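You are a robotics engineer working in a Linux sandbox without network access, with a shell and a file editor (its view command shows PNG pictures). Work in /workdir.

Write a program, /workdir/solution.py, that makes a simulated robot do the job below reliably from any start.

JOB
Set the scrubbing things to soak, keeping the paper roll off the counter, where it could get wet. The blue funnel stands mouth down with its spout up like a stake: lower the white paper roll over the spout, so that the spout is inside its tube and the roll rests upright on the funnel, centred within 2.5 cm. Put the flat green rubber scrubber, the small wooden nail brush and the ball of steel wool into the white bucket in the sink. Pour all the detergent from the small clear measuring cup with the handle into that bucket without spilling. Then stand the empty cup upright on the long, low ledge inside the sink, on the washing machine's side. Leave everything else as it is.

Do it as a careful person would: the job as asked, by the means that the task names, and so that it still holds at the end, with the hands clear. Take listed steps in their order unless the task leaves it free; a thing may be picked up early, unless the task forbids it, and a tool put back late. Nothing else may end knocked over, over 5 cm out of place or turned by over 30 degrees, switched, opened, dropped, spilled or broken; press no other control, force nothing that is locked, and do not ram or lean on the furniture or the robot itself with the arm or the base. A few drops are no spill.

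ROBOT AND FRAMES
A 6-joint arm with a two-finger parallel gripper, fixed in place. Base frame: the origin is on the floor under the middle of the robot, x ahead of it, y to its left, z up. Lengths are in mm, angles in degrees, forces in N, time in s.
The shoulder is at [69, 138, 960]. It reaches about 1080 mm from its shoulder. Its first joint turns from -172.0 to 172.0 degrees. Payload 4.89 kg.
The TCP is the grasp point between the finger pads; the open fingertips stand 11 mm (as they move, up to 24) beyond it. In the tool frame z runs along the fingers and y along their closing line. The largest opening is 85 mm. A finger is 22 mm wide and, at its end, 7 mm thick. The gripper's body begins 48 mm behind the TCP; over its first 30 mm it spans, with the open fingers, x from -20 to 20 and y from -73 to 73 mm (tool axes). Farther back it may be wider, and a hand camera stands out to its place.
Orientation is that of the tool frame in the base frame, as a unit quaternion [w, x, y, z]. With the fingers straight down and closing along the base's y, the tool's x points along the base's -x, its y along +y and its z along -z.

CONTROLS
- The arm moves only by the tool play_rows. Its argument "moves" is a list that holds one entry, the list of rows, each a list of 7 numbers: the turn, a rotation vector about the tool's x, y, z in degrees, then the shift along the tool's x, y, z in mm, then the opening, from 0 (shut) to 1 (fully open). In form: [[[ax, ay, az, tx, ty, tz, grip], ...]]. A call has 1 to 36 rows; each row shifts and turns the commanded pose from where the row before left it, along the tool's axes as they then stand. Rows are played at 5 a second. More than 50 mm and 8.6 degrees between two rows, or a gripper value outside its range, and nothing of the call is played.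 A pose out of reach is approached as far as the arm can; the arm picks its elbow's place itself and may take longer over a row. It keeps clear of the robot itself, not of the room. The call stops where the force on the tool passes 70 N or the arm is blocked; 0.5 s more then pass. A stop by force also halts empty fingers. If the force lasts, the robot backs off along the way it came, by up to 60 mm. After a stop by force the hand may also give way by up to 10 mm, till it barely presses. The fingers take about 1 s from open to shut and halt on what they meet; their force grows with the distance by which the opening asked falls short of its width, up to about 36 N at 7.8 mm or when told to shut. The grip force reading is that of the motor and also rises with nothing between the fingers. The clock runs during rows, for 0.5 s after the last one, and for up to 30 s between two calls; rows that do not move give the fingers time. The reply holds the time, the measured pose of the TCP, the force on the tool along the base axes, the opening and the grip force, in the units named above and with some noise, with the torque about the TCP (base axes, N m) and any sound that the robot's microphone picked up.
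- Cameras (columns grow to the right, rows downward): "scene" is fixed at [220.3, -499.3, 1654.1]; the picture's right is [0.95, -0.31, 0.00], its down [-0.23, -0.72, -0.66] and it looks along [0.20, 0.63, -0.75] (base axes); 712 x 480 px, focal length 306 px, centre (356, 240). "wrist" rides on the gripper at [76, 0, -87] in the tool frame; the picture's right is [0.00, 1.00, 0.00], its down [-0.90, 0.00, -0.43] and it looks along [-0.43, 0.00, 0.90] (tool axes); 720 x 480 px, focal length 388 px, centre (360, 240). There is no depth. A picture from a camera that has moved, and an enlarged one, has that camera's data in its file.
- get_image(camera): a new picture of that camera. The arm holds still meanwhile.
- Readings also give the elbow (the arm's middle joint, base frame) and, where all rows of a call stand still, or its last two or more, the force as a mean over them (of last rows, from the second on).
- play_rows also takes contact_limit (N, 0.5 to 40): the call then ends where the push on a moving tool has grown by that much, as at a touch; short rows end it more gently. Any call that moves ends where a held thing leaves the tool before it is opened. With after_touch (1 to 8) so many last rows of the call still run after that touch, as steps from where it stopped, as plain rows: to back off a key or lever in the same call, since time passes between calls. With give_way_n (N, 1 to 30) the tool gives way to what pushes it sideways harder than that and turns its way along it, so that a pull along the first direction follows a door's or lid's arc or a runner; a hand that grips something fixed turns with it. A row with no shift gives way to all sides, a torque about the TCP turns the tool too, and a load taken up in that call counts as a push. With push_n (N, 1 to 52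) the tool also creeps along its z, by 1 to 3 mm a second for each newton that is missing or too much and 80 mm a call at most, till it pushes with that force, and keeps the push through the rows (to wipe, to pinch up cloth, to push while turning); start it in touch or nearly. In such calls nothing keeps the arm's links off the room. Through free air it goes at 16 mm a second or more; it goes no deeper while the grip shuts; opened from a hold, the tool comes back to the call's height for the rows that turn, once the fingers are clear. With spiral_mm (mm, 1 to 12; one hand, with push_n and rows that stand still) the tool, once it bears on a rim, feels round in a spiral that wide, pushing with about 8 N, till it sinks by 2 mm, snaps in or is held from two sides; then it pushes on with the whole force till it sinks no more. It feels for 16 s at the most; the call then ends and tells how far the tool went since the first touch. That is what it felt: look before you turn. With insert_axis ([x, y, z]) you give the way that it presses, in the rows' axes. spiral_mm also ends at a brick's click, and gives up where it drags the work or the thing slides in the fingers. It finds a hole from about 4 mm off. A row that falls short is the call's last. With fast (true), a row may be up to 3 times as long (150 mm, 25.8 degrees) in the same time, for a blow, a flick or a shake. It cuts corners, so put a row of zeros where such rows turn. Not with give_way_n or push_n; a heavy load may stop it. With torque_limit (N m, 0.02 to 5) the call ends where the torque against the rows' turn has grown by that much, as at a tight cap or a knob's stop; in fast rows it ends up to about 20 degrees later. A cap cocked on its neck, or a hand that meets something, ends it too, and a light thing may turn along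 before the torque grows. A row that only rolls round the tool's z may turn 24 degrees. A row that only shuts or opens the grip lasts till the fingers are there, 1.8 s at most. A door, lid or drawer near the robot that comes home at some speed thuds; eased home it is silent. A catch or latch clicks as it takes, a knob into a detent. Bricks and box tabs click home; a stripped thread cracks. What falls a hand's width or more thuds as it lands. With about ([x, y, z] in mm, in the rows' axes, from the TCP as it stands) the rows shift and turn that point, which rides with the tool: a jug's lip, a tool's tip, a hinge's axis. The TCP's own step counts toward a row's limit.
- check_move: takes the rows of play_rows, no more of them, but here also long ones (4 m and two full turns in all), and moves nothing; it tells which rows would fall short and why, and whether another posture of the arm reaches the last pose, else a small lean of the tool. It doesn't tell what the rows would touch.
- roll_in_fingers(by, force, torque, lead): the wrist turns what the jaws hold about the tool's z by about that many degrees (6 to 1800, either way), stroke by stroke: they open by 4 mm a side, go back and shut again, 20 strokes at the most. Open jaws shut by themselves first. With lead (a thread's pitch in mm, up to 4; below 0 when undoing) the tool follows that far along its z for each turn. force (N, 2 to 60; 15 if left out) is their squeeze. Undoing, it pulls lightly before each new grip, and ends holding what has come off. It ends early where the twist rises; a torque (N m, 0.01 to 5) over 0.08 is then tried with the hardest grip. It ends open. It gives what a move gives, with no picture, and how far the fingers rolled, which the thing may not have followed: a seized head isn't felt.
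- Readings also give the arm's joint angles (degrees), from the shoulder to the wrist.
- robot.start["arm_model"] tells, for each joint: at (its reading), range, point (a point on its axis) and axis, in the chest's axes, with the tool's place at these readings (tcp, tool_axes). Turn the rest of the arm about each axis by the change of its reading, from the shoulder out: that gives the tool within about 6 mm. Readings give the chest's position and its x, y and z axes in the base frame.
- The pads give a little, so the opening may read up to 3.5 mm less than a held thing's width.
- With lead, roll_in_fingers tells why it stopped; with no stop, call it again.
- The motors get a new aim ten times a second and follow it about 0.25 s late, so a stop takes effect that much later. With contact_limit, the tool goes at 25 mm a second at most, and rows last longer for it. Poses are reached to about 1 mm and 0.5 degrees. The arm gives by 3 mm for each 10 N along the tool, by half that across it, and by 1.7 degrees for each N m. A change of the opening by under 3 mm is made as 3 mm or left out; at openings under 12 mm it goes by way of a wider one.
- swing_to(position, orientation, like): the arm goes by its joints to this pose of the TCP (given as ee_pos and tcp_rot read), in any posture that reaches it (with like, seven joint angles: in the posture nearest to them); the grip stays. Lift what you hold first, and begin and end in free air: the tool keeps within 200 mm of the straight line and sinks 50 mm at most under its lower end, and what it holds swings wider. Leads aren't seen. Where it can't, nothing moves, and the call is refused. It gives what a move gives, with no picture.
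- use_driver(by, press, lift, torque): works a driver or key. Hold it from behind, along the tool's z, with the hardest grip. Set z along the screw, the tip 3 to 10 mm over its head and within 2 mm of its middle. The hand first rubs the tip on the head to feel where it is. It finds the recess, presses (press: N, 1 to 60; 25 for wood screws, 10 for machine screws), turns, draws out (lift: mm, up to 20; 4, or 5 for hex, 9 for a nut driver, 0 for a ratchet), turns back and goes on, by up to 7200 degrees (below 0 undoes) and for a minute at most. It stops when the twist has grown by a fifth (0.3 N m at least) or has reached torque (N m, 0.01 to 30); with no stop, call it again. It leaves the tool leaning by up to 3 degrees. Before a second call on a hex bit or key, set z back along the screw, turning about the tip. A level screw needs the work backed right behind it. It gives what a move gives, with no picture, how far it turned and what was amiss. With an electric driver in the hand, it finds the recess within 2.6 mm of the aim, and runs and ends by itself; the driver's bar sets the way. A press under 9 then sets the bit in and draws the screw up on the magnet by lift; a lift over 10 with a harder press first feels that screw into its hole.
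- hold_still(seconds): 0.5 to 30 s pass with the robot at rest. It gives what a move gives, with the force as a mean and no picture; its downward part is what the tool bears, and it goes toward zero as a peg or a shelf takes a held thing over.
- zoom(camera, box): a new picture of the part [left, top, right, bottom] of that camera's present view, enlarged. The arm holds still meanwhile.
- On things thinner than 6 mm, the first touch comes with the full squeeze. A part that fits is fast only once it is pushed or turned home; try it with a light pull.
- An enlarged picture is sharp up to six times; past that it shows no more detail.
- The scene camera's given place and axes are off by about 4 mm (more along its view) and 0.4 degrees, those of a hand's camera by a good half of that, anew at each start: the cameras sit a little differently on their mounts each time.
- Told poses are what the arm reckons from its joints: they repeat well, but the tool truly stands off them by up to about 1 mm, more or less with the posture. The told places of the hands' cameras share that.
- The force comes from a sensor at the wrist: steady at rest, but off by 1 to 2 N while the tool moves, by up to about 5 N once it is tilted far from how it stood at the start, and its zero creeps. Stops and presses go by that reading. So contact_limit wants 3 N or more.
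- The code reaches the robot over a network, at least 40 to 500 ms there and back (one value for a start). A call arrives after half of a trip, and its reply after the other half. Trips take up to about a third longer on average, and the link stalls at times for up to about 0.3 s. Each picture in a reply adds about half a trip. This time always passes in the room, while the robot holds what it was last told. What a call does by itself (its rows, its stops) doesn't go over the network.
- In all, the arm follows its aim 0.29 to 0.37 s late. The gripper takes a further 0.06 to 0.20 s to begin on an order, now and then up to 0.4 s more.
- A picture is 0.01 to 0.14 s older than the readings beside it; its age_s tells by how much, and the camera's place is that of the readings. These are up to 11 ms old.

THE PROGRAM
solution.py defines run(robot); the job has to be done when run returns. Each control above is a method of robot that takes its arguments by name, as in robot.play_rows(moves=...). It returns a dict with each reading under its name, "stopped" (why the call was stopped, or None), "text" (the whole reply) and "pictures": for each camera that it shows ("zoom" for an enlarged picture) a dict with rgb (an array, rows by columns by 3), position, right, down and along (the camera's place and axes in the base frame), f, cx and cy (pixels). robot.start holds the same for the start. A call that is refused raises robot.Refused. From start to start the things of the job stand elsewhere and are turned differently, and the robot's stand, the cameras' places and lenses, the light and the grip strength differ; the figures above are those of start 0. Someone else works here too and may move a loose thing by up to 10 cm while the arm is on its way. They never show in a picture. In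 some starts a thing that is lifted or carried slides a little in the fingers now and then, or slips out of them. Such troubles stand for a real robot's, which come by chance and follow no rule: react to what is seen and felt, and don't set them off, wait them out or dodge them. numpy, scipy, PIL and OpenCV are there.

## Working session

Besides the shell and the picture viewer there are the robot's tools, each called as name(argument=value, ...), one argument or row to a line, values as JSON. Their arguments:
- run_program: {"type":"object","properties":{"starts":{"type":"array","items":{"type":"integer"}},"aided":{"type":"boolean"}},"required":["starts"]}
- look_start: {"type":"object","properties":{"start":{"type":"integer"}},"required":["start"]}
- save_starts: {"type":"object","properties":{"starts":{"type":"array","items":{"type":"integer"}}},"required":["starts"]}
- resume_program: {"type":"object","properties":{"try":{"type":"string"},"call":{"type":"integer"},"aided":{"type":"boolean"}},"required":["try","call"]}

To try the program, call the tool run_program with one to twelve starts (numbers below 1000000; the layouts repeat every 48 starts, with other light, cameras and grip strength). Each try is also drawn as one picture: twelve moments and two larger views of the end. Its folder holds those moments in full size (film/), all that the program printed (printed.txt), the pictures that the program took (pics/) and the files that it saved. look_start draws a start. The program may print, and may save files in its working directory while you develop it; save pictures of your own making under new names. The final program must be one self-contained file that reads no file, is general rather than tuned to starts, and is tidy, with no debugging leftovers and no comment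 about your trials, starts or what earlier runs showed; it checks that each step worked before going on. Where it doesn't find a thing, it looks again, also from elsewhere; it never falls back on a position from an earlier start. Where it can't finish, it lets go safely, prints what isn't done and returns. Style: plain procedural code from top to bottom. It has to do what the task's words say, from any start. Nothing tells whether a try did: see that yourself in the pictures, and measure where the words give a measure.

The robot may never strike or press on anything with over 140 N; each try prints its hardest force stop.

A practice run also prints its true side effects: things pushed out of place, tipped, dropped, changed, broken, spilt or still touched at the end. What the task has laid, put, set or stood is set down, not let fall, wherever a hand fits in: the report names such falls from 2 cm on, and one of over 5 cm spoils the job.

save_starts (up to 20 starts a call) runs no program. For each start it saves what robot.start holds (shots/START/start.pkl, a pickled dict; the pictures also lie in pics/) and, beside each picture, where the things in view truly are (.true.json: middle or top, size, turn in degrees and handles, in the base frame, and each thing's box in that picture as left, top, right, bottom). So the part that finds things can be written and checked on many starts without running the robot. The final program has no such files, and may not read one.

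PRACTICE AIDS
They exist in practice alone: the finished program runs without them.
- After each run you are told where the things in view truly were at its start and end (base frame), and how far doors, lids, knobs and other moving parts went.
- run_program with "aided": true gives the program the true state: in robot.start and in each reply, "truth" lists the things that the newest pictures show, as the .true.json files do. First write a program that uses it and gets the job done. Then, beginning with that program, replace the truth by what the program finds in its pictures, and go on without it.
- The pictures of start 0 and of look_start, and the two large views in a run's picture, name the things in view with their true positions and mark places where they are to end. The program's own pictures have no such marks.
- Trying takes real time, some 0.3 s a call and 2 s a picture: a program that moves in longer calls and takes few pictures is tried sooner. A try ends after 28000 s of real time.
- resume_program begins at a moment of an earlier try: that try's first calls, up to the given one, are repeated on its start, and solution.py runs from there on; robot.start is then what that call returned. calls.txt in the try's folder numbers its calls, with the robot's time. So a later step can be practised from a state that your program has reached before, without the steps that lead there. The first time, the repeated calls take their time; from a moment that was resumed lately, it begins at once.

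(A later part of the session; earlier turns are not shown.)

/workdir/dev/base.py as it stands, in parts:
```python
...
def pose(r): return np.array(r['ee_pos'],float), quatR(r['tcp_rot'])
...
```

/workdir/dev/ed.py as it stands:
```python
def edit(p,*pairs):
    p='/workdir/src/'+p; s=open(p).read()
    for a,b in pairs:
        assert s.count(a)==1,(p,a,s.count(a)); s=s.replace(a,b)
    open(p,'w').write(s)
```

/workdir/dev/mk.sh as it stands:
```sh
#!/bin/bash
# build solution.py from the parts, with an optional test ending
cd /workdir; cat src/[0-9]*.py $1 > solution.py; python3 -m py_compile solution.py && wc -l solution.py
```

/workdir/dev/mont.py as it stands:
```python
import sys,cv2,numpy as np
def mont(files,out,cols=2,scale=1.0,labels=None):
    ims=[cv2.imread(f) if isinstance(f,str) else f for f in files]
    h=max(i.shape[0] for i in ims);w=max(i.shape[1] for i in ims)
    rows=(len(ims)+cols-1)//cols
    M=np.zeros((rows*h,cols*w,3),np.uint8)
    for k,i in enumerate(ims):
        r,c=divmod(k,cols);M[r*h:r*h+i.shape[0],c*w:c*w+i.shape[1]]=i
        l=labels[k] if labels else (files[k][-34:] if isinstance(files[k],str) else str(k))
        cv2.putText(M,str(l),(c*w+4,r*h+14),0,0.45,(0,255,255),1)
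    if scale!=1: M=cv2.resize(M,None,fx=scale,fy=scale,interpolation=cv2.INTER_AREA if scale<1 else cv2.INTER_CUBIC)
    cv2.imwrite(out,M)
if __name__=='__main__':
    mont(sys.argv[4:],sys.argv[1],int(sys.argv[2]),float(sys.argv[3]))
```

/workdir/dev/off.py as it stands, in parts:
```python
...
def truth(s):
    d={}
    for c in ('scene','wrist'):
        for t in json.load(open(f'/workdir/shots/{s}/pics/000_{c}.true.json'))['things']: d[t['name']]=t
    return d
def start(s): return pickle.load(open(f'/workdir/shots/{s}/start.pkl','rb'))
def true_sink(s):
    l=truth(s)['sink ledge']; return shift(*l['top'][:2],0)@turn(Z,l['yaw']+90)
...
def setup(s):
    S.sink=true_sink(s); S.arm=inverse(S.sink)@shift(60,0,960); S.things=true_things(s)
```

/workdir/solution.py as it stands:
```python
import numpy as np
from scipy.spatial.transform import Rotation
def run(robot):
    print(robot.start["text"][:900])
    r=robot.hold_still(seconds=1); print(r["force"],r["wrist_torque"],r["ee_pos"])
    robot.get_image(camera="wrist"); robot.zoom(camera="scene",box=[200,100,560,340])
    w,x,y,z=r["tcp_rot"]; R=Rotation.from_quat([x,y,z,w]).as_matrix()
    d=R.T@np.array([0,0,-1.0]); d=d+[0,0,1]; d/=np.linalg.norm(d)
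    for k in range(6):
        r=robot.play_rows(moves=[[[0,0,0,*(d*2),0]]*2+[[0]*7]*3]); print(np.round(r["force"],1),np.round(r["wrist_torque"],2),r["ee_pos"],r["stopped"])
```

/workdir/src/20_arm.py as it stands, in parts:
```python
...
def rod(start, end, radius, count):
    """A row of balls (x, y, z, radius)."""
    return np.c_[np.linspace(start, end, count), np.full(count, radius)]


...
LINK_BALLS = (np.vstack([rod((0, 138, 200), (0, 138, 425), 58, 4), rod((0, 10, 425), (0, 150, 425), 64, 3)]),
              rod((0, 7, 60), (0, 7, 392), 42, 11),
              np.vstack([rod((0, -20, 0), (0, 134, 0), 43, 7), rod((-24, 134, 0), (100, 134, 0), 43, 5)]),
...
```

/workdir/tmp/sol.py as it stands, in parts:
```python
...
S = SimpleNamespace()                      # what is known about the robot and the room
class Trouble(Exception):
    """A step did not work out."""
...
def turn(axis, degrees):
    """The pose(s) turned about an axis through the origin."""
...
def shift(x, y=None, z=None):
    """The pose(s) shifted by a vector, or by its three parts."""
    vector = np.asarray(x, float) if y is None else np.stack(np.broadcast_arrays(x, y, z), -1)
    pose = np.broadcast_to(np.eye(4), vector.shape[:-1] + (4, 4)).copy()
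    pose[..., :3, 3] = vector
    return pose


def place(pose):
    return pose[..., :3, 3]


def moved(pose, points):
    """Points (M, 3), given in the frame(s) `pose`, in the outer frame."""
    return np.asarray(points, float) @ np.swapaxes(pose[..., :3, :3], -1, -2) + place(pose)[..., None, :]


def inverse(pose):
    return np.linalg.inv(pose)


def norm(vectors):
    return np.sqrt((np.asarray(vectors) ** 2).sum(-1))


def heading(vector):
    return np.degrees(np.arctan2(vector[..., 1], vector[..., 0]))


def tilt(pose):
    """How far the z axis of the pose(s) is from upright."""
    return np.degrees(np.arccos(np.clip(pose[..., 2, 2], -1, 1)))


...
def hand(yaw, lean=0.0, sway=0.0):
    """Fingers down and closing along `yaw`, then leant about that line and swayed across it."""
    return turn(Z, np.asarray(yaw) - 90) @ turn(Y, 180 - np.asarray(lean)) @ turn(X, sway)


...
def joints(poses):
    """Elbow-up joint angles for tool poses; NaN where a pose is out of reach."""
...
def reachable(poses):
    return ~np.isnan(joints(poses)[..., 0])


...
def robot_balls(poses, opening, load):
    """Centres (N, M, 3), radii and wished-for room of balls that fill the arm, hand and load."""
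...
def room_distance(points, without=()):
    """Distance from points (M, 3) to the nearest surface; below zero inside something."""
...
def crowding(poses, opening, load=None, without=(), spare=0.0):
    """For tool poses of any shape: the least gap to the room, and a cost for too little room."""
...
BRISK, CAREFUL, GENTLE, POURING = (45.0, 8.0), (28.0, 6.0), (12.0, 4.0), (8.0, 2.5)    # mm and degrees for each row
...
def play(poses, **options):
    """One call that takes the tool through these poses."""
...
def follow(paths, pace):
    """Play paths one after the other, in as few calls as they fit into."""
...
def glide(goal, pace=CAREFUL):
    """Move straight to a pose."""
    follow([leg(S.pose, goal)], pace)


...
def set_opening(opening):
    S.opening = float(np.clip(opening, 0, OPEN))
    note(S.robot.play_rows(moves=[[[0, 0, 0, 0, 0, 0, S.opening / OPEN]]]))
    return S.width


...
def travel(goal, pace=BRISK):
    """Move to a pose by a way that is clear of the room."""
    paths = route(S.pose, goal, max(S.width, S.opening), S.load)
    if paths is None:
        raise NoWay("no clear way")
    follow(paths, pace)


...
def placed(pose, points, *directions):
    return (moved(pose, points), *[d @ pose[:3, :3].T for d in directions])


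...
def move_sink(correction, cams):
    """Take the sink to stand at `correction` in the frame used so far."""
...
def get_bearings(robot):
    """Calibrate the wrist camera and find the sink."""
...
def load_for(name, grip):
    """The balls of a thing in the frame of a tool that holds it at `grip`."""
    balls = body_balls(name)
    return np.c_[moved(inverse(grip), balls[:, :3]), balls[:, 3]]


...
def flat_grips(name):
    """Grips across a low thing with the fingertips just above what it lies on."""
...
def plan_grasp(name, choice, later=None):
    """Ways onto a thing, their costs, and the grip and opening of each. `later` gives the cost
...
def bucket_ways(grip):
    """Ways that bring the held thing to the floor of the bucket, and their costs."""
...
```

```bash
cd /workdir/dev; cat > t22.py <<'E'
from views import *
s=11; setup(s)
from scipy.spatial.transform import Rotation as R
w,x,y,z=[-0.138, 0.597, 0.79, -0.022]
P=shift(521.8, -279.6, 697.3); P[:3,:3]=R.from_quat([x,y,z,w]).as_matrix(); P=inverse(S.sink)@P
print(joints(P), 'arm',place(S.arm),'bucket',place(S.things['bucket']),heading(S.things['bucket'][:3,0]))
c,r,_=robot_balls(P[None],60,None); gp=room_distance(c[0])-r
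B=inverse(S.things['bucket'])
for k in range(7,38): print(k,c[0,k].round(),r[k],gp[k].round(),moved(B,c[0,k:k+1])[0].round())
print(start(s)['arm_model'])
E
python3 t22.py; ls ../runs/023_start11/pics ../runs/023_start11/film
```

```text
[-43.6  40.7 105.5 130.7  94.3  31.1] arm [-557.9  150.6  960. ] bucket [ 27.6 270.8   0. ] -0.9999999999999957
7 [-248.  165. 1232.] 42.0 265.0 [-273. -110. 1232.]
8 [-229.  166. 1205.] 42.0 236.0 [-255. -110. 1205.]
9 [-211.  166. 1177.] 42.0 207.0 [-236. -109. 1177.]
10 [-192.  167. 1150.] 42.0 180.0 [-218. -108. 1150.]
11 [-174.  167. 1122.] 42.0 152.0 [-199. -107. 1122.]
12 [-155.  167. 1094.] 42.0 125.0 [-181. -107. 1094.]
13 [-137.  168. 1067.] 42.0 99.0 [-163. -106. 1067.]
14 [-118.  168. 1039.] 42.0 78.0 [-144. -105. 1039.]
15 [-100.  169. 1012.] 42.0 62.0 [-126. -104. 1012.]
16 [-81. 169. 984.] 42.0 56.0 [-107. -103.  984.]
17 [-63. 170. 957.] 42.0 36.0 [ -89. -103.  957.]
18 [-62. 143. 957.] 43.0 34.0 [ -88. -130.  957.]
19 [-63. 168. 957.] 43.0 35.0 [ -89. -104.  957.]
20 [-63. 194. 957.] 43.0 42.0 [-90. -78. 957.]
21 [-64. 220. 957.] 43.0 56.0 [-91. -53. 957.]
22 [-65. 245. 957.] 43.0 58.0 [-92. -27. 957.]
23 [-65. 271. 957.] 43.0 58.0 [-93.  -1. 957.]
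24 [-66. 297. 957.] 43.0 57.0 [-94.  24. 957.]
25 [-89. 296. 963.] 43.0 38.0 [-117.   23.  963.]
26 [-59. 297. 955.] 43.0 63.0 [-87.  24. 955.]
27 [-29. 298. 946.] 43.0 70.0 [-57.  26. 946.]
28 [  1. 298. 938.] 43.0 64.0 [-28.  27. 938.]
29 [ 30. 299. 930.] 43.0 59.0 [  2.  28. 930.]
30 [ 37. 301. 955.] 42.0 72.0 [  9.  30. 955.]
31 [ 30. 299. 928.] 42.0 59.0 [  2.  28. 928.]
32 [ 23. 297. 902.] 42.0 52.0 [ -5.  26. 902.]
33 [ 15. 294. 875.] 42.0 51.0 [-13.  23. 875.]
34 [ 30. 266. 785.] 27.0 77.0 [  3.  -5. 785.]
35 [-29. 247. 736.] 7.0 73.0 [-56. -25. 736.]
36 [-18. 257. 757.] 7.0 85.0 [-45. -15. 757.]
37 [  4. 299. 748.] 7.0 72.0 [-24.  27. 748.]
{'at': [-25.81, -20.66, 0.0, 83.73, 63.08, 90.03, -25.74], 'range': [[-170.0, 170.0], [-95.0, 112.0], [0.0, 0.0], [2.0, 164.0], [-66.0, 273.0], [-170.0, 170.0], [-175.0, 175.0]], 'point': [[60.0, 0.0, 0.0], [120.1, 124.2, 0.0], [120.1, 124.2, 0.0], [-72.0, 71.6, 397.7], [242.7, -80.6, 575.2], [298.0, 33.8, 575.2], [388.0, -9.8, 475.2]], 'axis': [[0.0, 0.0, 1.0], [0.4354, 0.9002, 0.0], [0.0, 0.0, 0.0], [0.4354, 0.9002, 0.0], [-0.4354, -0.9002, 0.0], [-0.9002, 0.4354, -0.0003], [0.0, -0.0006, -1.0]], 'slides': [False, False, False, False, False, False, False], 'tcp': [388.0, -9.9, 333.2], 'tool_axes': [[-1.0, 0.0012, 0.0], [0.0012, 1.0, -0.0006], [0.0, -0.0006, -1.0]]}
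../runs/023_start11/film:
00_0s.png
01_18s.png
02_26s.png
03_42s.png
04_48s.png
05_66s.png
06_74s.png
07_88s.png
08_96s.png
09_115s.png
10_126s.png
11_138s.png

../runs/023_start11/pics:
058_wrist.json
058_wrist.png
059_zoom.json
059_zoom.png
```

View /workdir/runs/023_start11/film.png

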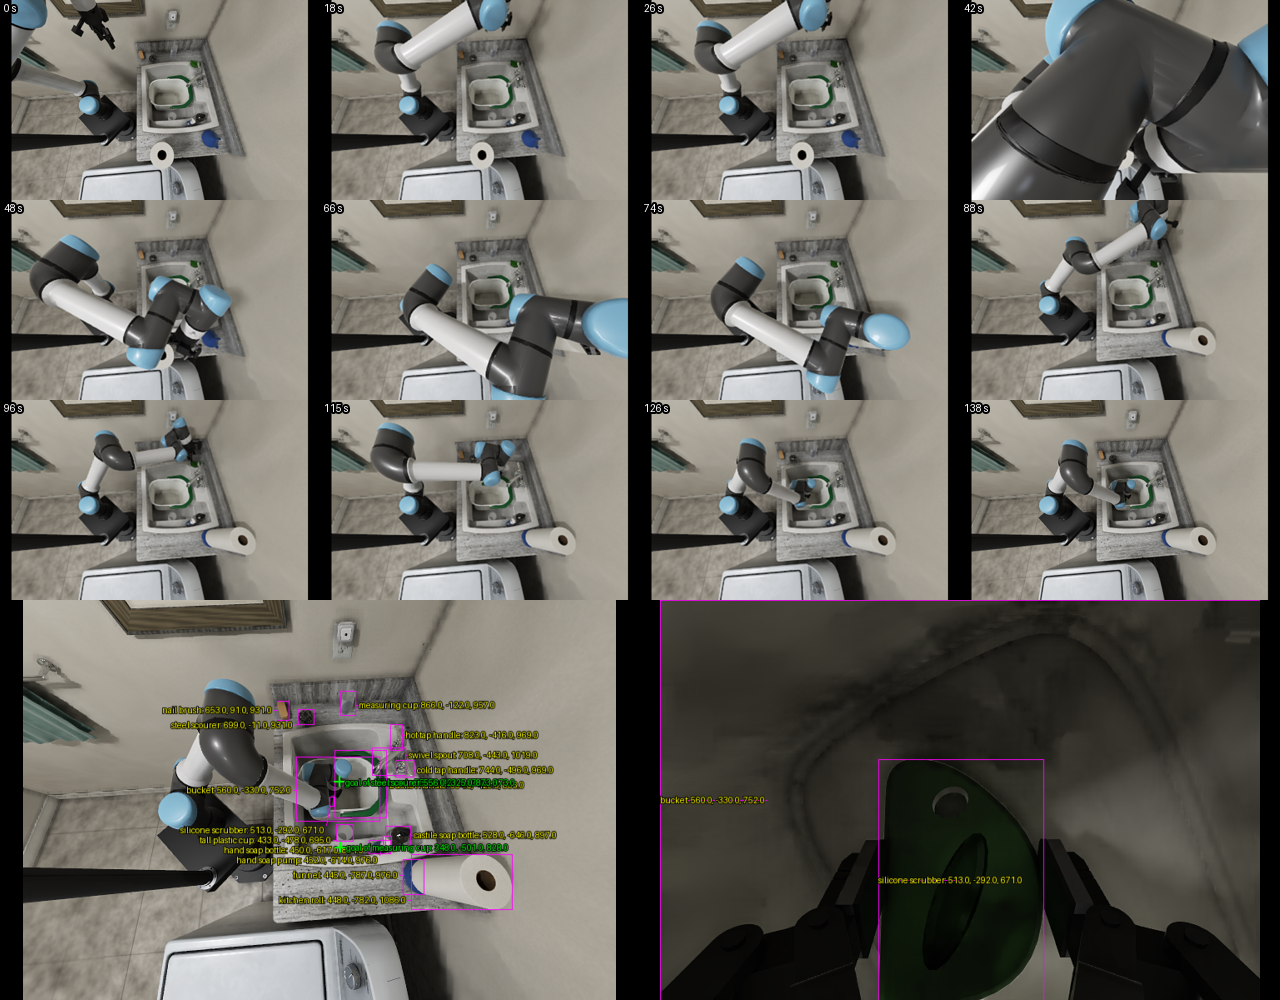

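```bash
cd /workdir/dev; cat views.py | head -60; python3 - <<'E'
import cv2
a=cv2.imread('../runs/023_start11/pics/059_zoom.png'); print(a.shape)
cv2.imwrite('../tmp/m.png',cv2.resize(a,None,fx=1.6,fy=1.6,interpolation=cv2.INTER_CUBIC))
E
```

```text
from off import *
RUNS={9:'009',22:'009',3:'010',4:'010',11:'010',15:'010',17:'010',20:'010',31:'010',32:'010',33:'010',34:'010'}
def views(s): return pickle.load(open(f'/workdir/runs/{RUNS[s]}_start{s}/views.pkl','rb'))
def cam_of(v):
    rgb=v['rgb'].astype(np.float32)
    return SimpleNamespace(pose=inverse(S.sink)@v['pose'],on_wrist=True,f=v['f'],centre=v['centre'],rgb=rgb,light=np.log(rgb.mean(2)+15))
def bgr(a): return np.ascontiguousarray(a.clip(0,255).astype(np.uint8)[...,::-1])
def run_cam(path,s):
    j=json.load(open(path[:-4]+'.json')); j['rgb']=cv2.imread(path)[...,::-1].copy()
    return camera(j,'scene' if 'scene' in path else 'wrist')
def lens_for(s):
    st=start(s); setup(s); S.lens={'scene':np.eye(4),'wrist':np.eye(4)}; note(st); c=camera(st['pictures']['wrist'],'wrist'); calibrate(c)
def draw(im,cam,pts,col=(0,0,255),k=1):
    for p in project(cam,pts): cv2.circle(im,tuple((p*k*16).round().astype(int)-8),12,col,-1,cv2.LINE_AA,4)
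AIDED={0:'014',7:'014',2:'020',3:'020',4:'020',5:'020',6:'020',8:'020',12:'020',14:'020'}
def pregrasp(s,name):
    """the last picture taken at about 150-190 mm before the thing"""
    lens_for(s); T=S.things[name]; c=place(T)+[0,0,SLABS[name][-1][4]*(1 if name=='roll' else .5)]
    out=[]
    for f in sorted(glob.glob(f'/workdir/runs/{AIDED[s]}_start{s}/pics/*_wrist.png')):
        j=json.load(open(f[:-4]+'.json')); p=moved(inverse(S.sink),[j['position']])[0]; d=c-p
        al=np.array(j['along'])@S.sink[:3,:3]
        if 135<norm(d)<215 and d@al/norm(d)>0.9: out.append(f)
    return out
(480, 712, 3)
```

View /workdir/tmp/m.png

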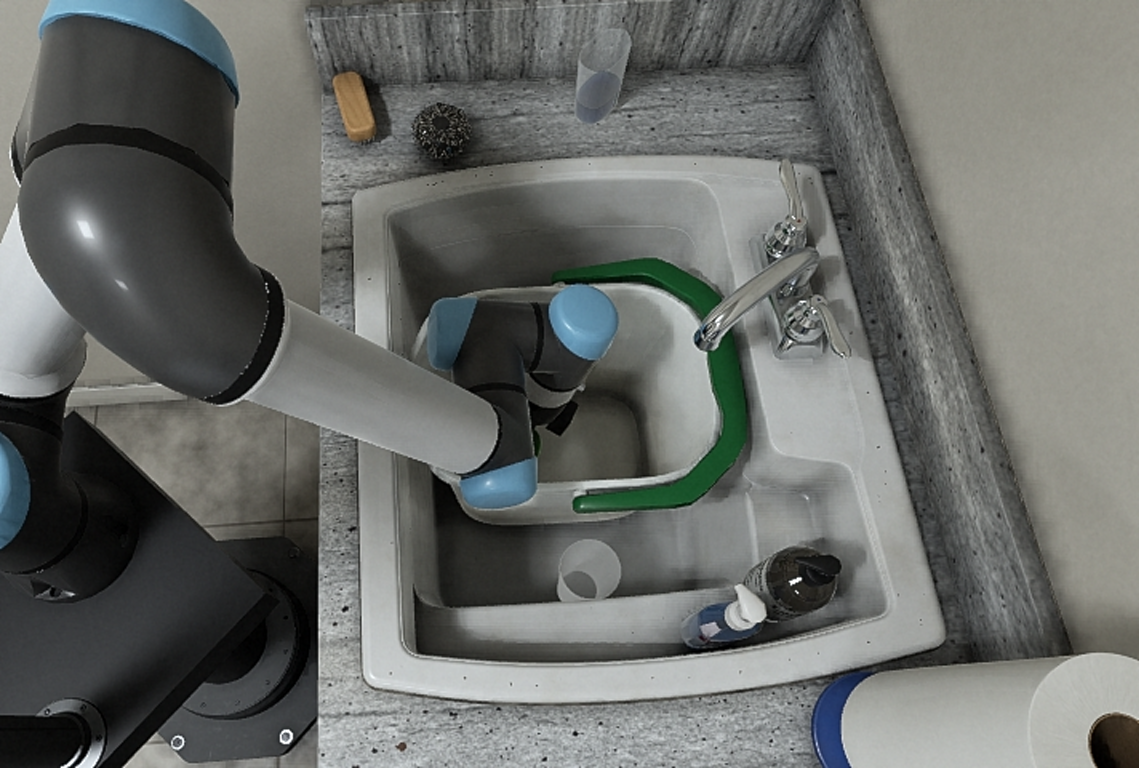

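```bash
cd /workdir/dev; python3 - <<'E'
from off import *
print(truth(11)['bucket']); print(true_sink(11).round(4).tolist())
E
cat > x_probe.py <<'E'


def run(robot):
    get_bearings(robot)
    l=robot.start["truth"]; l=l["things"] if isinstance(l,dict) else l
    l=[t for t in l if t["name"]=="sink ledge"][0]
    move_sink(inverse(S.sink)@shift(*l['top'][:2],0)@turn(Z,l['yaw']+90),[])
    def pose_for(w,pitch,roll=0):
        d=moved(inverse(S.arm),[w])[0]; pan=heading(d)-np.degrees(np.arcsin(7/norm(d[:2])))
        B=shift(w)@shift(-place(S.arm))@S.arm@turn(Z,pan)@shift(0,127,0)@turn(Y,pitch)@shift(100,0,-242)
        return B@turn(Y,180)@turn(Z,roll)
    first=True
    for x in (-290,-260,-230,-200,-170,-140,-110):
        P=pose_for((x,200,1050),-90)
        if first: travel(shift(60*Z)@P); first=False
        glide(P); 
        for z in np.arange(1030,930,-3):
            r=play(np.array([pose_for((x,200,z),-90)]*1))
            if 'leant' in r['text'] or r['stopped']:
                q=joints(S.pose); w=place(S.arm@turn(Z,q[0])@turn(Y,q[1])@shift(0,0,425)@turn(Y,q[2])@shift(0,7,392))
                print(x,z,w.round(1),'fore',round(q[1]+q[2]),[t for t in r['text'].split('\n') if 'leant' in t],r['stopped']); break
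        glide(P)
    print(r.keys())
E
./mk.sh dev/x_probe.py
```

```text
{'name': 'bucket', 'centre': [559.0, -329.0, 751.0], 'size': [379.0, 256.0, 258.0], 'yaw': -46.0, 'tilt': 0, 'foot_top_z': [622.0, 880.0], 'box': [22, 115, 266, 341]}
[[0.7071, 0.7071, 0.0, 348.0], [-0.7071, 0.7071, 0.0, -501.0], [0.0, 0.0, 1.0, 0.0], [0.0, 0.0, 0.0, 1.0]]
1298 solution.py
```

run_program(
  starts=[11],
  aided=true,
)

```text
start 11: the program ran to its end; ended at 144 s after 142 calls; force stops 0; side effects: none; picture: runs/024_start11/film.png
truly, at the start (base frame, mm): kitchen roll middle [171.0, -564.0, 1029.0], turned 129.0 degrees; funnel middle [443.0, -788.0, 976.0], turned -103.0 degrees; silicone scrubber middle [904.0, -347.0, 935.0], turned -135.0 degrees; bucket middle [559.0, -329.0, 751.0], turned -46.0 degrees; nail brush middle [653.0, 91.0, 931.0], turned 57.0 degrees; steel scourer middle [699.0, -11.0, 931.0], turned 177.0 degrees; measuring cup middle [866.0, -122.0, 957.0], turned -178.0 degrees; sink ledge top [348.0, -501.0, 828.0], turned -135.0 degrees
truly, at the end (base frame, mm): kitchen roll middle [171.0, -564.0, 1029.0], turned 129.0 degrees; funnel middle [443.0, -788.0, 976.0], turned -103.0 degrees; silicone scrubber middle [904.0, -347.0, 935.0], turned -135.0 degrees; bucket middle [559.0, -329.0, 751.0], turned -46.0 degrees; nail brush middle [653.0, 91.0, 931.0], turned 57.0 degrees; steel scourer middle [699.0, -11.0, 931.0], turned 177.0 degrees; measuring cup middle [866.0, -122.0, 957.0], turned -178.0 degrees; sink ledge top [348.0, -501.0, 828.0], turned -135.0 degrees; swivel spout middle [708.0, -443.0, 1019.0], turned to 35.5 degrees (shut -35.0, open 60.0); hot tap handle middle [823.0, -416.0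, 969.0], turned to 0.0 degrees (shut 0.0, open 80.0); cold tap handle middle [744.0, -496.0, 969.0], turned to 0.0 degrees (shut 0.0, open 80.0); bucket handle middle [653.0, -427.0, 886.0], turned to -0.0 degrees (shut 0.0, open 164.0); night light middle [880.0, -59.0, 1216.0], turned -45.0 degrees; castile soap pump middle [525.0, -642.0, 980.0], slid to -0.0 (shut 0.0, open 9.0); hand soap pump middle [452.0, -614.0, 976.0], slid to -0.0 (shut 0.0, open 9.0); castile soap bottle middle [528.0, -646.0, 897.0], turned -135.0 degrees
truly, parts that move: swivel spout turns from -35 (shut) to 60 (open) degrees: 35.5 at the start, 35.5 to 35.5 on the way, 35.5 at the end; bucket handle turns from 0 (shut) to 164 (open) degrees: -0 at the start, -0 to -0 on the way, -0 at the end; hot tap handle turns from 0 (shut) to 80 (open) degrees: 0 at the start, 0 to 0 on the way, 0 at the end; cold tap handle turns from 0 (shut) to 80 (open) degrees: 0 at the start, 0 to 0 on the way, 0 at the end; hand soap pump slides from 0 (shut) to 9 (open) mm: -0 at the start, -0 to -0 on the way, -0 at the end; castile soap pump slides from 0 (shut) to 9 (open) mm: -0 at the start, -0 to -0 on the way, -0 at the end
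-290 967 [-290.1  200.2  966.7] fore 166 ['the forearm leant on something, up to 12 N'] None
-260 979 [-261.6  198.8  993.8] fore 158 ['the forearm leant on something, up to 81 N'] stopped in row 1: the arm was blocked (forearm on something outside); the commanded pose is now the measured one
-230 988 [-231.1  198.9  990.5] fore 156 ['the forearm leant on something, up to 60 N'] None
-200 994 [-199.8  199.5  995.7] fore 153 ['the forearm leant on something, up to 57 N'] None
-170 994 [-170.6  199.1  996.2] fore 150 ['the forearm leant on something, up to 28 N'] None
-140 985 [-139.3  199.9  985.8] fore 149 ['the forearm leant on something, up to 27 N'] None
-110 943 [-109.9  199.3  945.4] fore 152 ['the forearm leant on something, up to 18 N'] None
dict_keys(['stopped', 'text', 'time_s', 'ee_pos', 'tcp_rot', 'force', 'wrist_torque', 'gripper_width', 'grasp_force', 'joint angles', 'elbow', "joints allow a turn about the tool's z of", 'the forearm leant on something, up to 18 N', 'chest position', 'chest axes', 'hardest press of base, trunk or arm so far', 'stops so far', 'truth', 'pictures'])
```

```bash
cd /workdir/dev; cat > x_probe.py <<'E'


def run(robot):
    get_bearings(robot)
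    def tr(r,n):
        l=r["truth"]; l=l["things"] if isinstance(l,dict) else l
        return [t for t in l if t["name"]==n][0]
    l=tr(robot.start,"sink ledge"); b=tr(robot.start,"bucket")
    move_sink(inverse(S.sink)@shift(*l['top'][:2],0)@turn(Z,l['yaw']+90),[])
    B=S.things['bucket']=inverse(S.sink)@shift(*b['centre'][:2],0)@turn(Z,b['yaw'])
    set_opening(0)
    H=hand(90)
    travel(B@shift(0,0,1100)@H); glide(B@shift(0,0,800)@H)
    for u,v in [(10,60),(10,40),(10,20),(10,0),(10,-20),(10,-40),(10,-55),(-20,20),(40,20)]:
        glide(B@shift(u,v,750)@H)
        for z in np.arange(738,660,-3):
            r=play(np.array([B@shift(u,v,z)@H]))
            if 'leant' in r['text'] or r['stopped']: break
        q=joints(S.pose); w=place(inverse(B)@S.arm@turn(Z,q[0])@turn(Y,q[1])@shift(0,0,425)@turn(Y,q[2])@shift(0,7,392))
        print(u,v,z,w.round(1),'fore',round(q[1]+q[2]),[t for t in r['text'].split('\n') if 'leant' in t],r['stopped'],np.round(r['force']))
        glide(B@shift(u,v,750)@H)
E
./mk.sh dev/x_probe.py
```

```text
1296 solution.py
```

run_program(
  starts=[11],
  aided=true,
)

```text
start 11: the program ran to its end; ended at 157 s after 151 calls; force stops 0; side effects: none; picture: runs/025_start11/film.png
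truly, at the start (base frame, mm): kitchen roll middle [171.0, -564.0, 1029.0], turned 129.0 degrees; funnel middle [443.0, -788.0, 976.0], turned -103.0 degrees; silicone scrubber middle [904.0, -347.0, 935.0], turned -135.0 degrees; bucket middle [559.0, -329.0, 751.0], turned -46.0 degrees; nail brush middle [653.0, 91.0, 931.0], turned 57.0 degrees; steel scourer middle [699.0, -11.0, 931.0], turned 177.0 degrees; measuring cup middle [866.0, -122.0, 957.0], turned -178.0 degrees; sink ledge top [348.0, -501.0, 828.0], turned -135.0 degrees
truly, at the end (base frame, mm): kitchen roll middle [171.0, -564.0, 1029.0], turned 129.0 degrees; funnel middle [443.0, -788.0, 976.0], turned -103.0 degrees; silicone scrubber middle [904.0, -347.0, 935.0], turned -135.0 degrees; bucket middle [554.0, -338.0, 751.0], turned -50.0 degrees; nail brush middle [653.0, 91.0, 931.0], turned 57.0 degrees; steel scourer middle [699.0, -11.0, 931.0], turned 177.0 degrees; measuring cup middle [866.0, -122.0, 957.0], turned -178.0 degrees; sink ledge top [348.0, -501.0, 828.0], turned -135.0 degrees; bucket handle middle [641.0, -443.0, 886.0], turned to -0.0 degrees (shut 0.0, open 164.0); tall plastic cup middle [433.0, -478.0, 695.0], turned -135.0 degrees; cold tap handle middle [744.0, -496.0, 969.0], turned to 0.0 degrees (shut 0.0, open 80.0); swivel spout middle [708.0, -443.0, 1019.0], turned to 35.5 degrees (shut -35.0, open 60.0); hot tap handle middle [823.0, -416.0, 969.0], turned to 0.0 degrees (shut 0.0, open 80.0); hand soap bottle middle [450.0, -617.0, 894.0], turned -131.0 degrees; castile soap bottle middle [528.0, -646.0, 897.0], turned -135.0 degrees; hand soap pump middle [452.0, -614.0, 976.0], slid to -0.0 (shut 0.0, open 9.0)
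truly, parts that move: swivel spout turns from -35 (shut) to 60 (open) degrees: 35.5 at the start, 35.5 to 35.5 on the way, 35.5 at the end; bucket handle turns from 0 (shut) to 164 (open) degrees: -0 at the start, -0 to -0 on the way, -0 at the end; cold tap handle turns from 0 (shut) to 80 (open) degrees: 0 at the start, 0 to 0 on the way, 0 at the end; hot tap handle turns from 0 (shut) to 80 (open) degrees: 0 at the start, 0 to 0 on the way, 0 at the end; hand soap pump slides from 0 (shut) to 9 (open) mm: -0 at the start, -0 to -0 on the way, -0 at the end; castile soap pump slides from 0 (shut) to 9 (open) mm: -0 at the start, -0 to -0 on the way, -0 at the end; left sink cabinet door turns from 0 (shut) to 86 (open) degrees: 0 at the start, 0 to 0 on the way, 0 at the end
10 60 696 [-78.6 -77.9 939.2] fore 147 ['the forearm leant on something, up to 7 N'] None [-0.  0. -0.]
10 40 702 [-82.8 -92.8 945.6] fore 147 ['the forearm leant on something, up to 13 N'] None [0. 0. 0.]
10 20 702 [ -87.2 -110.8  946.9] fore 147 ['the forearm leant on something, up to 30 N'] None [-0.  0.  0.]
10 0 702 [ -90.  -125.3  946.5] fore 148 ['the forearm leant on something, up to 26 N'] None [0. 0. 0.]
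10 -20 696 [ -94.7 -143.2  941. ] fore 149 ['the forearm leant on something, up to 32 N'] None [-0. -0.  0.]
10 -40 687 [ -95.9 -156.4  930.3] fore 150 ['the forearm leant on something, up to 25 N'] None [12.  4. -3.]
10 -55 690 [-103.7 -170.9  932.1] fore 150 ['the forearm leant on something, up to 14 N'] None [5. 2. 2.]
-20 20 705 [-117.9 -110.9  947.2] fore 150 ['the forearm leant on something, up to 12 N'] None [0. 1. 0.]
40 20 699 [ -57.3 -109.6  943.9] fore 144 ['the forearm leant on something, up to 30 N'] None [-0.  1. -0.]
```

```bash
cd /workdir/dev; python3 - <<'E'
from off import *
for s in range(0,36,1):
    setup(s); print(s,place(S.arm)[:2].round(),round(heading(S.arm[:3,0])),end='; ')
E
cat > x_probe.py <<'E'


def run(robot):
    get_bearings(robot)
    def tr(r,n):
        l=r["truth"]; l=l["things"] if isinstance(l,dict) else l
        return [t for t in l if t["name"]==n][0]
    l=tr(robot.start,"sink ledge")
    move_sink(inverse(S.sink)@shift(*l['top'][:2],0)@turn(Z,l['yaw']+90),[])
    set_opening(0)
    rng=np.random.default_rng(1); n=30000
    R=np.tile(np.eye(4),(n,1,1)); R[:,:3,:3]=Rotation.random(n,random_state=1).as_matrix()
    P=shift(rng.uniform(-30,260,n),rng.uniform(600,690,n),rng.uniform(1080,1480,n))@R@shift(0,0,242)
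    P=P[reachable(P)]
    for _ in range(4):
        c,r,_w=robot_balls(P,0,None); g=708-c[...,1]-r
        P=shift(0*g[:,0],g.min(1),0)@P; P=P[reachable(P)]
    c,r,_w=robot_balls(P,0,None); g=708-c[...,1]-r
    c2=c.copy(); other=room_distance(c2.reshape(-1,3)).reshape(g.shape)-r
    ok=(abs(g.min(1))<1)&(g[:,34:].min(1)>30)&((other>g-0.5)|(other>35)).all(1)&reachable(shift(-60*Y)@P)&reachable(shift(20*Y)@P)
    P,g=P[ok],g[ok]; k=g.argmin(1); print(len(P),np.unique(k,return_counts=True))
    for kk in np.unique(k):
        ids=np.flatnonzero(k==kk); nrm=(inverse(P[ids])[:,:3,1]); ids=ids[np.argsort(nrm[:,2])]
        for i in ids[np.unique(np.linspace(0,len(ids)-1,6).round().astype(int))]:
            try: travel(shift(-45*Y)@P[i])
            except Trouble as t: print(t); continue
            for d in np.arange(-36,20,3):
                rr=play(np.array([shift(d*Y)@P[i]]))
                if 'leant' in rr['text'] or rr['stopped']: break
            c,r,_w=robot_balls(S.pose[None],0,None); gg=708-c[0,:,1]-r
            q=joints(S.pose); W=S.arm@turn(Z,q[0])@turn(Y,q[1]+q[2]-q[3])
            print(kk,d,'gap',gg[[17,18,24,25,29,30,33]].round().astype(int).tolist(),'n in link',W[1,:3].round(2).tolist(),'n.z',S.pose[1,2].round(2),[t[:-14] for t in rr['text'].split('\n') if 'leant' in t],bool(rr['stopped']),int(norm(rr['force'])))
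            glide(shift(-45*Y)@P[i])
E
./mk.sh dev/x_probe.py
```

```text
0 [-540.  208.] 0; 1 [-540.  208.] 0; 2 [-540.  308.] 0; 3 [-540.  158.] 0; 4 [-558.  265.] -45; 5 [-558.  216.] -45; 6 [-540.  208.] 0; 7 [-590.  208.] 0; 8 [-540.  208.] 0; 9 [-658.  351.] 45; 10 [-558.  216.] -45; 11 [-558.  151.] 45; 12 [-607.  200.] 45; 13 [-540.  208.] 0; 14 [-590.  208.] 0; 15 [-558.  265.] -45; 16 [-540.  208.] 0; 17 [-508.  250.] 45; 18 [-508.  201.] 45; 19 [-490.  158.] 0; 20 [-490.  358.] 0; 21 [-557.  165.] -45; 22 [-608.  165.] -45; 23 [-540.  308.] 0; 24 [-557.  250.] 45; 25 [-558.  151.] 45; 26 [-608.  165.] -45; 27 [-658.  351.] 45; 28 [-540.  258.] 0; 29 [-557.  165.] -45; 30 [-558.  301.] 45; 31 [-540.  158.] 0; 32 [-540.  208.] 0; 33 [-558.  216.] -45; 34 [-490.  208.] 0; 35 [-540.  258.] 0; 1308 solution.py
```

run_program(
  starts=[20],
  aided=true,
)

```text
start 20: the program ran to its end; ended at 64 s after 50 calls; force stops 0; side effects: none; picture: runs/026_start20/film.png
truly, at the start (base frame, mm): kitchen roll middle [464.0, -532.0, 1029.0], turned 96.0 degrees; funnel middle [712.0, -509.0, 976.0], turned 40.0 degrees; silicone scrubber middle [835.0, 144.0, 935.0], turned -90.0 degrees; bucket middle [603.0, -54.0, 751.0], turned -84.0 degrees; nail brush middle [414.0, 307.0, 931.0], turned -8.0 degrees; steel scourer middle [622.0, 279.0, 931.0], turned -12.0 degrees; measuring cup middle [755.0, 297.0, 957.0], turned 156.0 degrees; sink ledge top [550.0, -358.0, 828.0], turned -90.0 degrees; night light middle [614.0, 330.0, 1216.0], turned 0.0 degrees; outlet test button middle [613.0, 343.0, 1168.0], slid to -0.0 (shut 0.0, open 2.0)
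truly, at the end (base frame, mm): kitchen roll middle [464.0, -532.0, 1029.0], turned 96.0 degrees; funnel middle [712.0, -509.0, 976.0], turned 40.0 degrees; silicone scrubber middle [835.0, 144.0, 935.0], turned -90.0 degrees; bucket middle [603.0, -54.0, 751.0], turned -84.0 degrees; nail brush middle [414.0, 307.0, 931.0], turned -8.0 degrees; steel scourer middle [622.0, 279.0, 931.0], turned -12.0 degrees; measuring cup middle [755.0, 297.0, 957.0], turned 156.0 degrees; sink ledge top [550.0, -358.0, 828.0], turned -90.0 degrees
truly, parts that move: outlet test button slides from 0 (shut) to 2 (open) mm: -0 at the start, -0 to -0 on the way, -0 at the end; swivel spout turns from -35 (shut) to 60 (open) degrees: 35.5 at the start, 35.5 to 35.5 on the way, 35.5 at the end; hot tap handle turns from 0 (shut) to 80 (open) degrees: 0 at the start, 0 to 0 on the way, 0 at the end; cold tap handle turns from 0 (shut) to 80 (open) degrees: 0 at the start, 0 to 0 on the way, 0 at the end
622 (array([25, 30]), array([ 97, 525]))
no clear way
no clear way
25 6 gap [122, 147, 0, -4, 18, 5, 49] n in link [-0.18, 0.95, -0.24] n.z -0.53 ['the forearm leant on somethi'] False 2
25 3 gap [126, 151, 1, -4, 22, 12, 47] n in link [-0.21, 0.97, -0.07] n.z -0.42 ['the forearm leant on someth'] False 3
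no clear way
25 3 gap [126, 151, 3, -3, 28, 25, 37] n in link [-0.25, 0.96, -0.11] n.z -0.15 ['the forearm leant on somethi'] False 3
no clear way
no clear way
no clear way
no clear way
no clear way
no clear way
```

```bash
cd /workdir/dev; python3 - <<'E'
s=open('x_probe.py').read()
s=s.replace("def run(robot):","""def fk(q):
    return S.arm@turn(Z,q[:,0])@turn(Y,q[:,1])@shift(0,0,425)@turn(Y,q[:,2])@shift(0,134,392)@turn(Y,-q[:,3])@shift(100,0,0)@turn(X,90-q[:,4])@turn(Y,180)@turn(Z,q[:,5])@shift(0,0,242)
def jmove(goal):
    a,b=joints(S.pose),joints(goal); mid=np.array([0,0,70,70,90,0.]); mid[0]=min(a[0],b[0])-25
    for m in ([a,b],[a,np.r_[mid[0],a[1:]],np.r_[mid[0],b[1:]],b]):
        path=fk(np.vstack([np.linspace(u,v,60) for u,v in zip(m,m[1:])]))
        if crowding(path,0)[0].min()>10:
            return follow([path],BRISK)
    raise Trouble('no')
def run(robot):""").replace("try: travel(","try: jmove(").replace("    set_opening(0)\n","    set_opening(0); print(abs(fk(joints(S.pose)[None])[0]-S.pose).max()); S.things={}\n")
open('x_probe.py','w').write(s)
from off import *
setup(20); exec(s[:s.index('def jmove')])
for q in ([10,10,80,70,70,30.],[10,10,80,120,110,-30.]): print(joints(fk(np.array([q]))))
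E
./mk.sh dev/x_probe.py
```

```text
[[10. 10. 80. 70. 70. 30.]]
[[ 10.  10.  80. 120. 110. -30.]]
1317 solution.py
```

run_program(
  starts=[20],
  aided=true,
)

```text
start 20: the program ran to its end; ended at 189 s after 153 calls; force stops 0; side effects: none; picture: runs/027_start20/film.png
truly, at the start (base frame, mm): kitchen roll middle [464.0, -532.0, 1029.0], turned 96.0 degrees; funnel middle [712.0, -509.0, 976.0], turned 40.0 degrees; silicone scrubber middle [835.0, 144.0, 935.0], turned -90.0 degrees; bucket middle [603.0, -54.0, 751.0], turned -84.0 degrees; nail brush middle [414.0, 307.0, 931.0], turned -8.0 degrees; steel scourer middle [622.0, 279.0, 931.0], turned -12.0 degrees; measuring cup middle [755.0, 297.0, 957.0], turned 156.0 degrees; sink ledge top [550.0, -358.0, 828.0], turned -90.0 degrees; night light middle [614.0, 330.0, 1216.0], turned 0.0 degrees; outlet test button middle [613.0, 343.0, 1168.0], slid to -0.0 (shut 0.0, open 2.0)
truly, at the end (base frame, mm): kitchen roll middle [464.0, -532.0, 1029.0], turned 96.0 degrees; funnel middle [712.0, -509.0, 976.0], turned 40.0 degrees; silicone scrubber middle [835.0, 144.0, 935.0], turned -90.0 degrees; bucket middle [603.0, -54.0, 751.0], turned -84.0 degrees; nail brush middle [414.0, 307.0, 931.0], turned -8.0 degrees; steel scourer middle [622.0, 279.0, 931.0], turned -12.0 degrees; measuring cup middle [755.0, 297.0, 957.0], turned 156.0 degrees; sink ledge top [550.0, -358.0, 828.0], turned -90.0 degrees; night light middle [614.0, 330.0, 1216.0], turned 0.0 degrees; swivel spout middle [764.0, -63.0, 1019.0], turned to 35.5 degrees (shut -35.0, open 60.0); hot tap handle middle [826.0, 38.0, 969.0], turned to 0.0 degrees (shut 0.0, open 80.0)
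truly, parts that move: outlet test button slides from 0 (shut) to 2 (open) mm: -0 at the start, -0 to -0 on the way, -0 at the end; swivel spout turns from -35 (shut) to 60 (open) degrees: 35.5 at the start, 35.5 to 35.5 on the way, 35.5 at the end; hot tap handle turns from 0 (shut) to 80 (open) degrees: 0 at the start, 0 to 0 on the way, 0 at the end; cold tap handle turns from 0 (shut) to 80 (open) degrees: 0 at the start, 0 to 0 on the way, 0 at the end; bucket handle turns from 0 (shut) to 164 (open) degrees: -0 at the start, -0 to -0 on the way, -0 at the end; castile soap pump slides from 0 (shut) to 9 (open) mm: -0 at the start, -0 to -0 on the way, -0 at the end
1.999999987845058e-08
622 (array([25, 30]), array([ 97, 525]))
a move was cut short: the arm did not get there
a move was cut short: the arm did not get there
25 6 gap [122, 147, 0, -5, 18, 5, 49] n in link [-0.18, 0.95, -0.24] n.z -0.53 ['the forearm leant on somethi'] False 3
25 3 gap [126, 151, 1, -4, 22, 12, 47] n in link [-0.21, 0.98, -0.07] n.z -0.42 ['the forearm leant on someth'] False 3
25 6 gap [122, 147, -1, -5, 17, 10, 35] n in link [-0.18, 0.96, -0.21] n.z -0.29 ['the forearm leant on someth'] False 3
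25 3 gap [126, 151, 3, -3, 28, 25, 37] n in link [-0.25, 0.96, -0.11] n.z -0.14 ['the forearm leant on someth'] False 3
a move was cut short: the arm did not get there
30 0 gap [166, 191, 42, 48, 17, -2, 61] n in link [0.25, 0.97, -0.01] n.z -0.75 ['the wrist leant on someth'] False 2
30 3 gap [164, 189, 41, 47, 15, -1, 53] n in link [0.25, 0.97, -0.01] n.z -0.66 ['the wrist leant on somethi'] False 2
30 3 gap [159, 184, 35, 41, 13, -1, 47] n in link [0.22, 0.97, -0.12] n.z -0.58 ['the wrist leant on somethi'] False 2
30 6 gap [155, 180, 30, 35, 10, -1, 38] n in link [0.2, 0.98, -0.1] n.z -0.48 ['the wrist leant on somethi'] True 2
30 6 gap [150, 175, 27, 33, 3, -3, 18] n in link [0.24, 0.96, 0.13] n.z -0.26 ['the wrist leant on somethi'] False 2
```

```bash
cd /workdir/dev; cat ed.py t8.py; python3 - <<'E'
from ed import edit
edit('20_arm.py',("rod((0, 7, 60), (0, 7, 392), 42, 11),","rod((0, 4, 20), (0, 4, 406), 56, 11),"))
E
cat > t21.py <<'E'
from views import *
import time
for s in map(int,sys.argv[1:]):
  for name in ('scrubber','brush','wool'):
    if name=='scrubber': setup(s); S.placed=set()
    ways,cost,grips,op=plan_grasp(name,flat_grips(name)); g=grips[cost.argmin()]; del S.things[name]
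    S.held=name;S.grip=g;S.load=load_for(name,g);S.width=SQUEEZED[name]
    t=time.time(); ways,cost=bucket_ways(g); t=time.time()-t; w=ways[cost.argmin()]; B=inverse(S.things['bucket'])
    c,r,_=robot_balls(w,2*SLABS[name][0][1]+10,None); gp=(room_distance(c.reshape(-1,3),SLABS.keys()-{'roll'}).reshape(len(w),-1)-r); gp[c[...,2]<670]=99; gp=gp.min(0)
    T=w[-1]@inverse(g)
    print(s,name,'cost %.1f t %.1f'%(cost.min(),t),place(B@T).round(),'tilt',tilt(T).round(),'fore %.0f wrist %.0f hand %.0f'%(gp[7:18].min(),gp[18:34].min(),gp[34:].min()),'q',joints(w[-1]).round())
    S.things[name]=shift(*place(T)[:2],BUCKET_FLOOR)@turn(Z,heading(T[:3,0])); S.placed.add(name)
E
OMP_NUM_THREADS=1 python3 t21.py 11 25 0 9 20 27 19 22
```

```text
def edit(p,*pairs):
    p='/workdir/src/'+p; s=open(p).read()
    for a,b in pairs:
        assert s.count(a)==1,(p,a,s.count(a)); s=s.replace(a,b)
    open(p,'w').write(s)
from off import *
S.pose=None
for s in map(int,sys.argv[1:]) if len(sys.argv)>1 else range(36):
    setup(s); S.placed=set(); t=time.time(); out=[str(s)]
    def show(name,choice,later=None):
        ways,cost,grips,op=plan_grasp(name,choice,later); i=cost.argmin()
        if not np.isfinite(cost[i]): out.append(name+' NONE!!!'); return None
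        g=crowding(ways[i],op[i],None,('roll',)*(name=='roll'))[0].min()
        out.append('%s c%.1f g%.0f t%.0f'%(name[:3],cost[i],g,180-tilt(ways[i,-1]))); return grips[i]
    g=show('roll',roll_grips(),lambda grip: funnel_ways(grip)[1].min())
    S.things['berth']=S.things['roll']=shift(*place(S.things['funnel'])[:2],SEAT)
    for n,w in (('scrubber',60),('brush',36),('wool',45)):
        g=show(n,flat_grips(n))
        del S.things[n]
        if g is None: continue
        S.held=n;S.grip=g;S.load=load_for(n,g);S.width=w
        ways,cost=bucket_ways(g); i=cost.argmin(); out[-1]+=' b%.0f'%cost[i]; S.things[n]=ways[i,-1]@inverse(g); S.placed.add(n)
    g=show('cup',cup_grips(),lambda grip: pouring_ways(grip)[1].min() + ledge_ways(grip)[1].min())
    if g is not None: out[-1]+=' y%.0f p%.1f l%.1f'%(np.degrees(np.arccos(abs(g[0,1]))),pouring_ways(g)[1].min(),ledge_ways(g)[1].min())
    print(' | '.join(out),'%.0fs'%(time.time()-t),flush=True)
11 scrubber cost 8.2 t 0.5 [-70. -38. 651.] tilt 26.0 fore 4 wrist 11 hand 6 q [-51.  42. 108. 134.  88.  52.]
11 brush cost 10.7 t 0.6 [-77.  43. 660.] tilt 38.0 fore 7 wrist 7 hand 31 q [-52.  42. 110. 134.  70.  22.]
11 wool cost 22.3 t 0.5 [-77.   4. 647.] tilt 27.0 fore 6 wrist 3 hand 13 q [-52.  45. 103. 124.  79.  48.]
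25 scrubber cost 1.9 t 0.6 [-36. -34. 640.] tilt 12.0 fore 33 wrist 18 hand 22 q [-38.  51.  91. 119.  99. -21.]
25 brush cost 5.8 t 0.5 [ 38.  -4. 643.] tilt 17.0 fore 29 wrist 11 hand 10 q [-39.  52.  90. 127. 112. 102.]
25 wool cost 6.7 t 0.6 [-67.  -4. 641.] tilt 17.0 fore 29 wrist 25 hand 11 q [-39.  50.  93. 131.  89. -84.]
0 scrubber cost 1.9 t 0.6 [-36. -34. 640.] tilt 12.0 fore 26 wrist 18 hand 22 q [  5.  50.  93. 121. 100. -23.]
0 brush cost 5.1 t 0.6 [ 41.  -4. 650.] tilt 24.0 fore 25 wrist 16 hand 20 q [  2.  50.  94. 130. 110. -55.]
0 wool cost 6.3 t 0.6 [-70.  -4. 638.] tilt 12.0 fore 23 wrist 22 hand 11 q [  4.  49.  95. 132.  89. -86.]
9 scrubber cost 2.5 t 0.6 [-72.   1. 643.] tilt 17.0 fore 16 wrist 13 hand 9 q [-56.  57.  76. 116.  89. -40.]
9 brush cost 6.8 t 0.6 [  4. -44. 658.] tilt 36.0 fore 15 wrist 20 hand 24 q [-57.  55.  78. 114. 106. -39.]
9 wool cost 15.0 t 0.5 [ 42.  -8. 652.] tilt 38.0 fore 5 wrist 4 hand 3 q [-55.  59.  75. 123. 115. -41.]
20 scrubber cost 3.5 t 0.5 [-72.   2. 650.] tilt 26.0 fore 12 wrist 16 hand 10 q [-14.  43. 106. 132.  89. -42.]
20 brush cost 7.9 t 0.6 [ -7. -33. 651.] tilt 26.0 fore 14 wrist 9 hand 27 q [-12.  44. 105. 130. 108. -67.]
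20 wool cost 15.1 t 0.6 [ 42.  -8. 652.] tilt 38.0 fore 6 wrist 4 hand 3 q [-12.  47. 105. 142. 115. -42.]
27 scrubber cost 2.9 t 0.6 [-72.   2. 650.] tilt 26.0 fore 20 wrist 16 hand 10 q [-54.  58.  72. 113.  88. -38.]
27 brush cost 6.0 t 0.6 [ 30.  -9. 645.] tilt 40.0 fore 17 wrist 18 hand 9 q [-55.  58.  72. 120. 104.  82.]
27 wool cost 10.4 t 0.5 [-32. -42. 645.] tilt 24.0 fore 13 wrist 17 hand 21 q [-52.  58.  73. 112. 104. -34.]
19 scrubber cost 1.1 t 0.6 [-68. -36. 643.] tilt 17.0 fore 19 wrist 17 hand 12 q [   7.   45.  104.  134.   84. -115.]
19 brush cost 2.4 t 0.6 [ 32. -40. 644.] tilt 19.0 fore 24 wrist 24 hand 18 q [  8.  44. 104. 130. 110. -21.]
19 wool cost 8.2 t 0.6 [-30.  -2. 641.] tilt 17.0 fore 27 wrist 20 hand 12 q [   8.   46.  103.  137.   95. -112.]
22 scrubber cost 1.9 t 0.7 [-36. -34. 640.] tilt 12.0 fore 31 wrist 18 hand 22 q [ 51.  54.  83. 115. 100. -22.]
22 brush cost 4.7 t 0.6 [ 77.   4. 652.] tilt 29.0 fore 15 wrist 11 hand 9 q [ 47.  54.  83. 123. 113. -83.]
22 wool cost 6.3 t 0.6 [-70.  -4. 638.] tilt 12.0 fore 22 wrist 22 hand 11 q [ 50.  53.  85. 127.  89. -85.]
```

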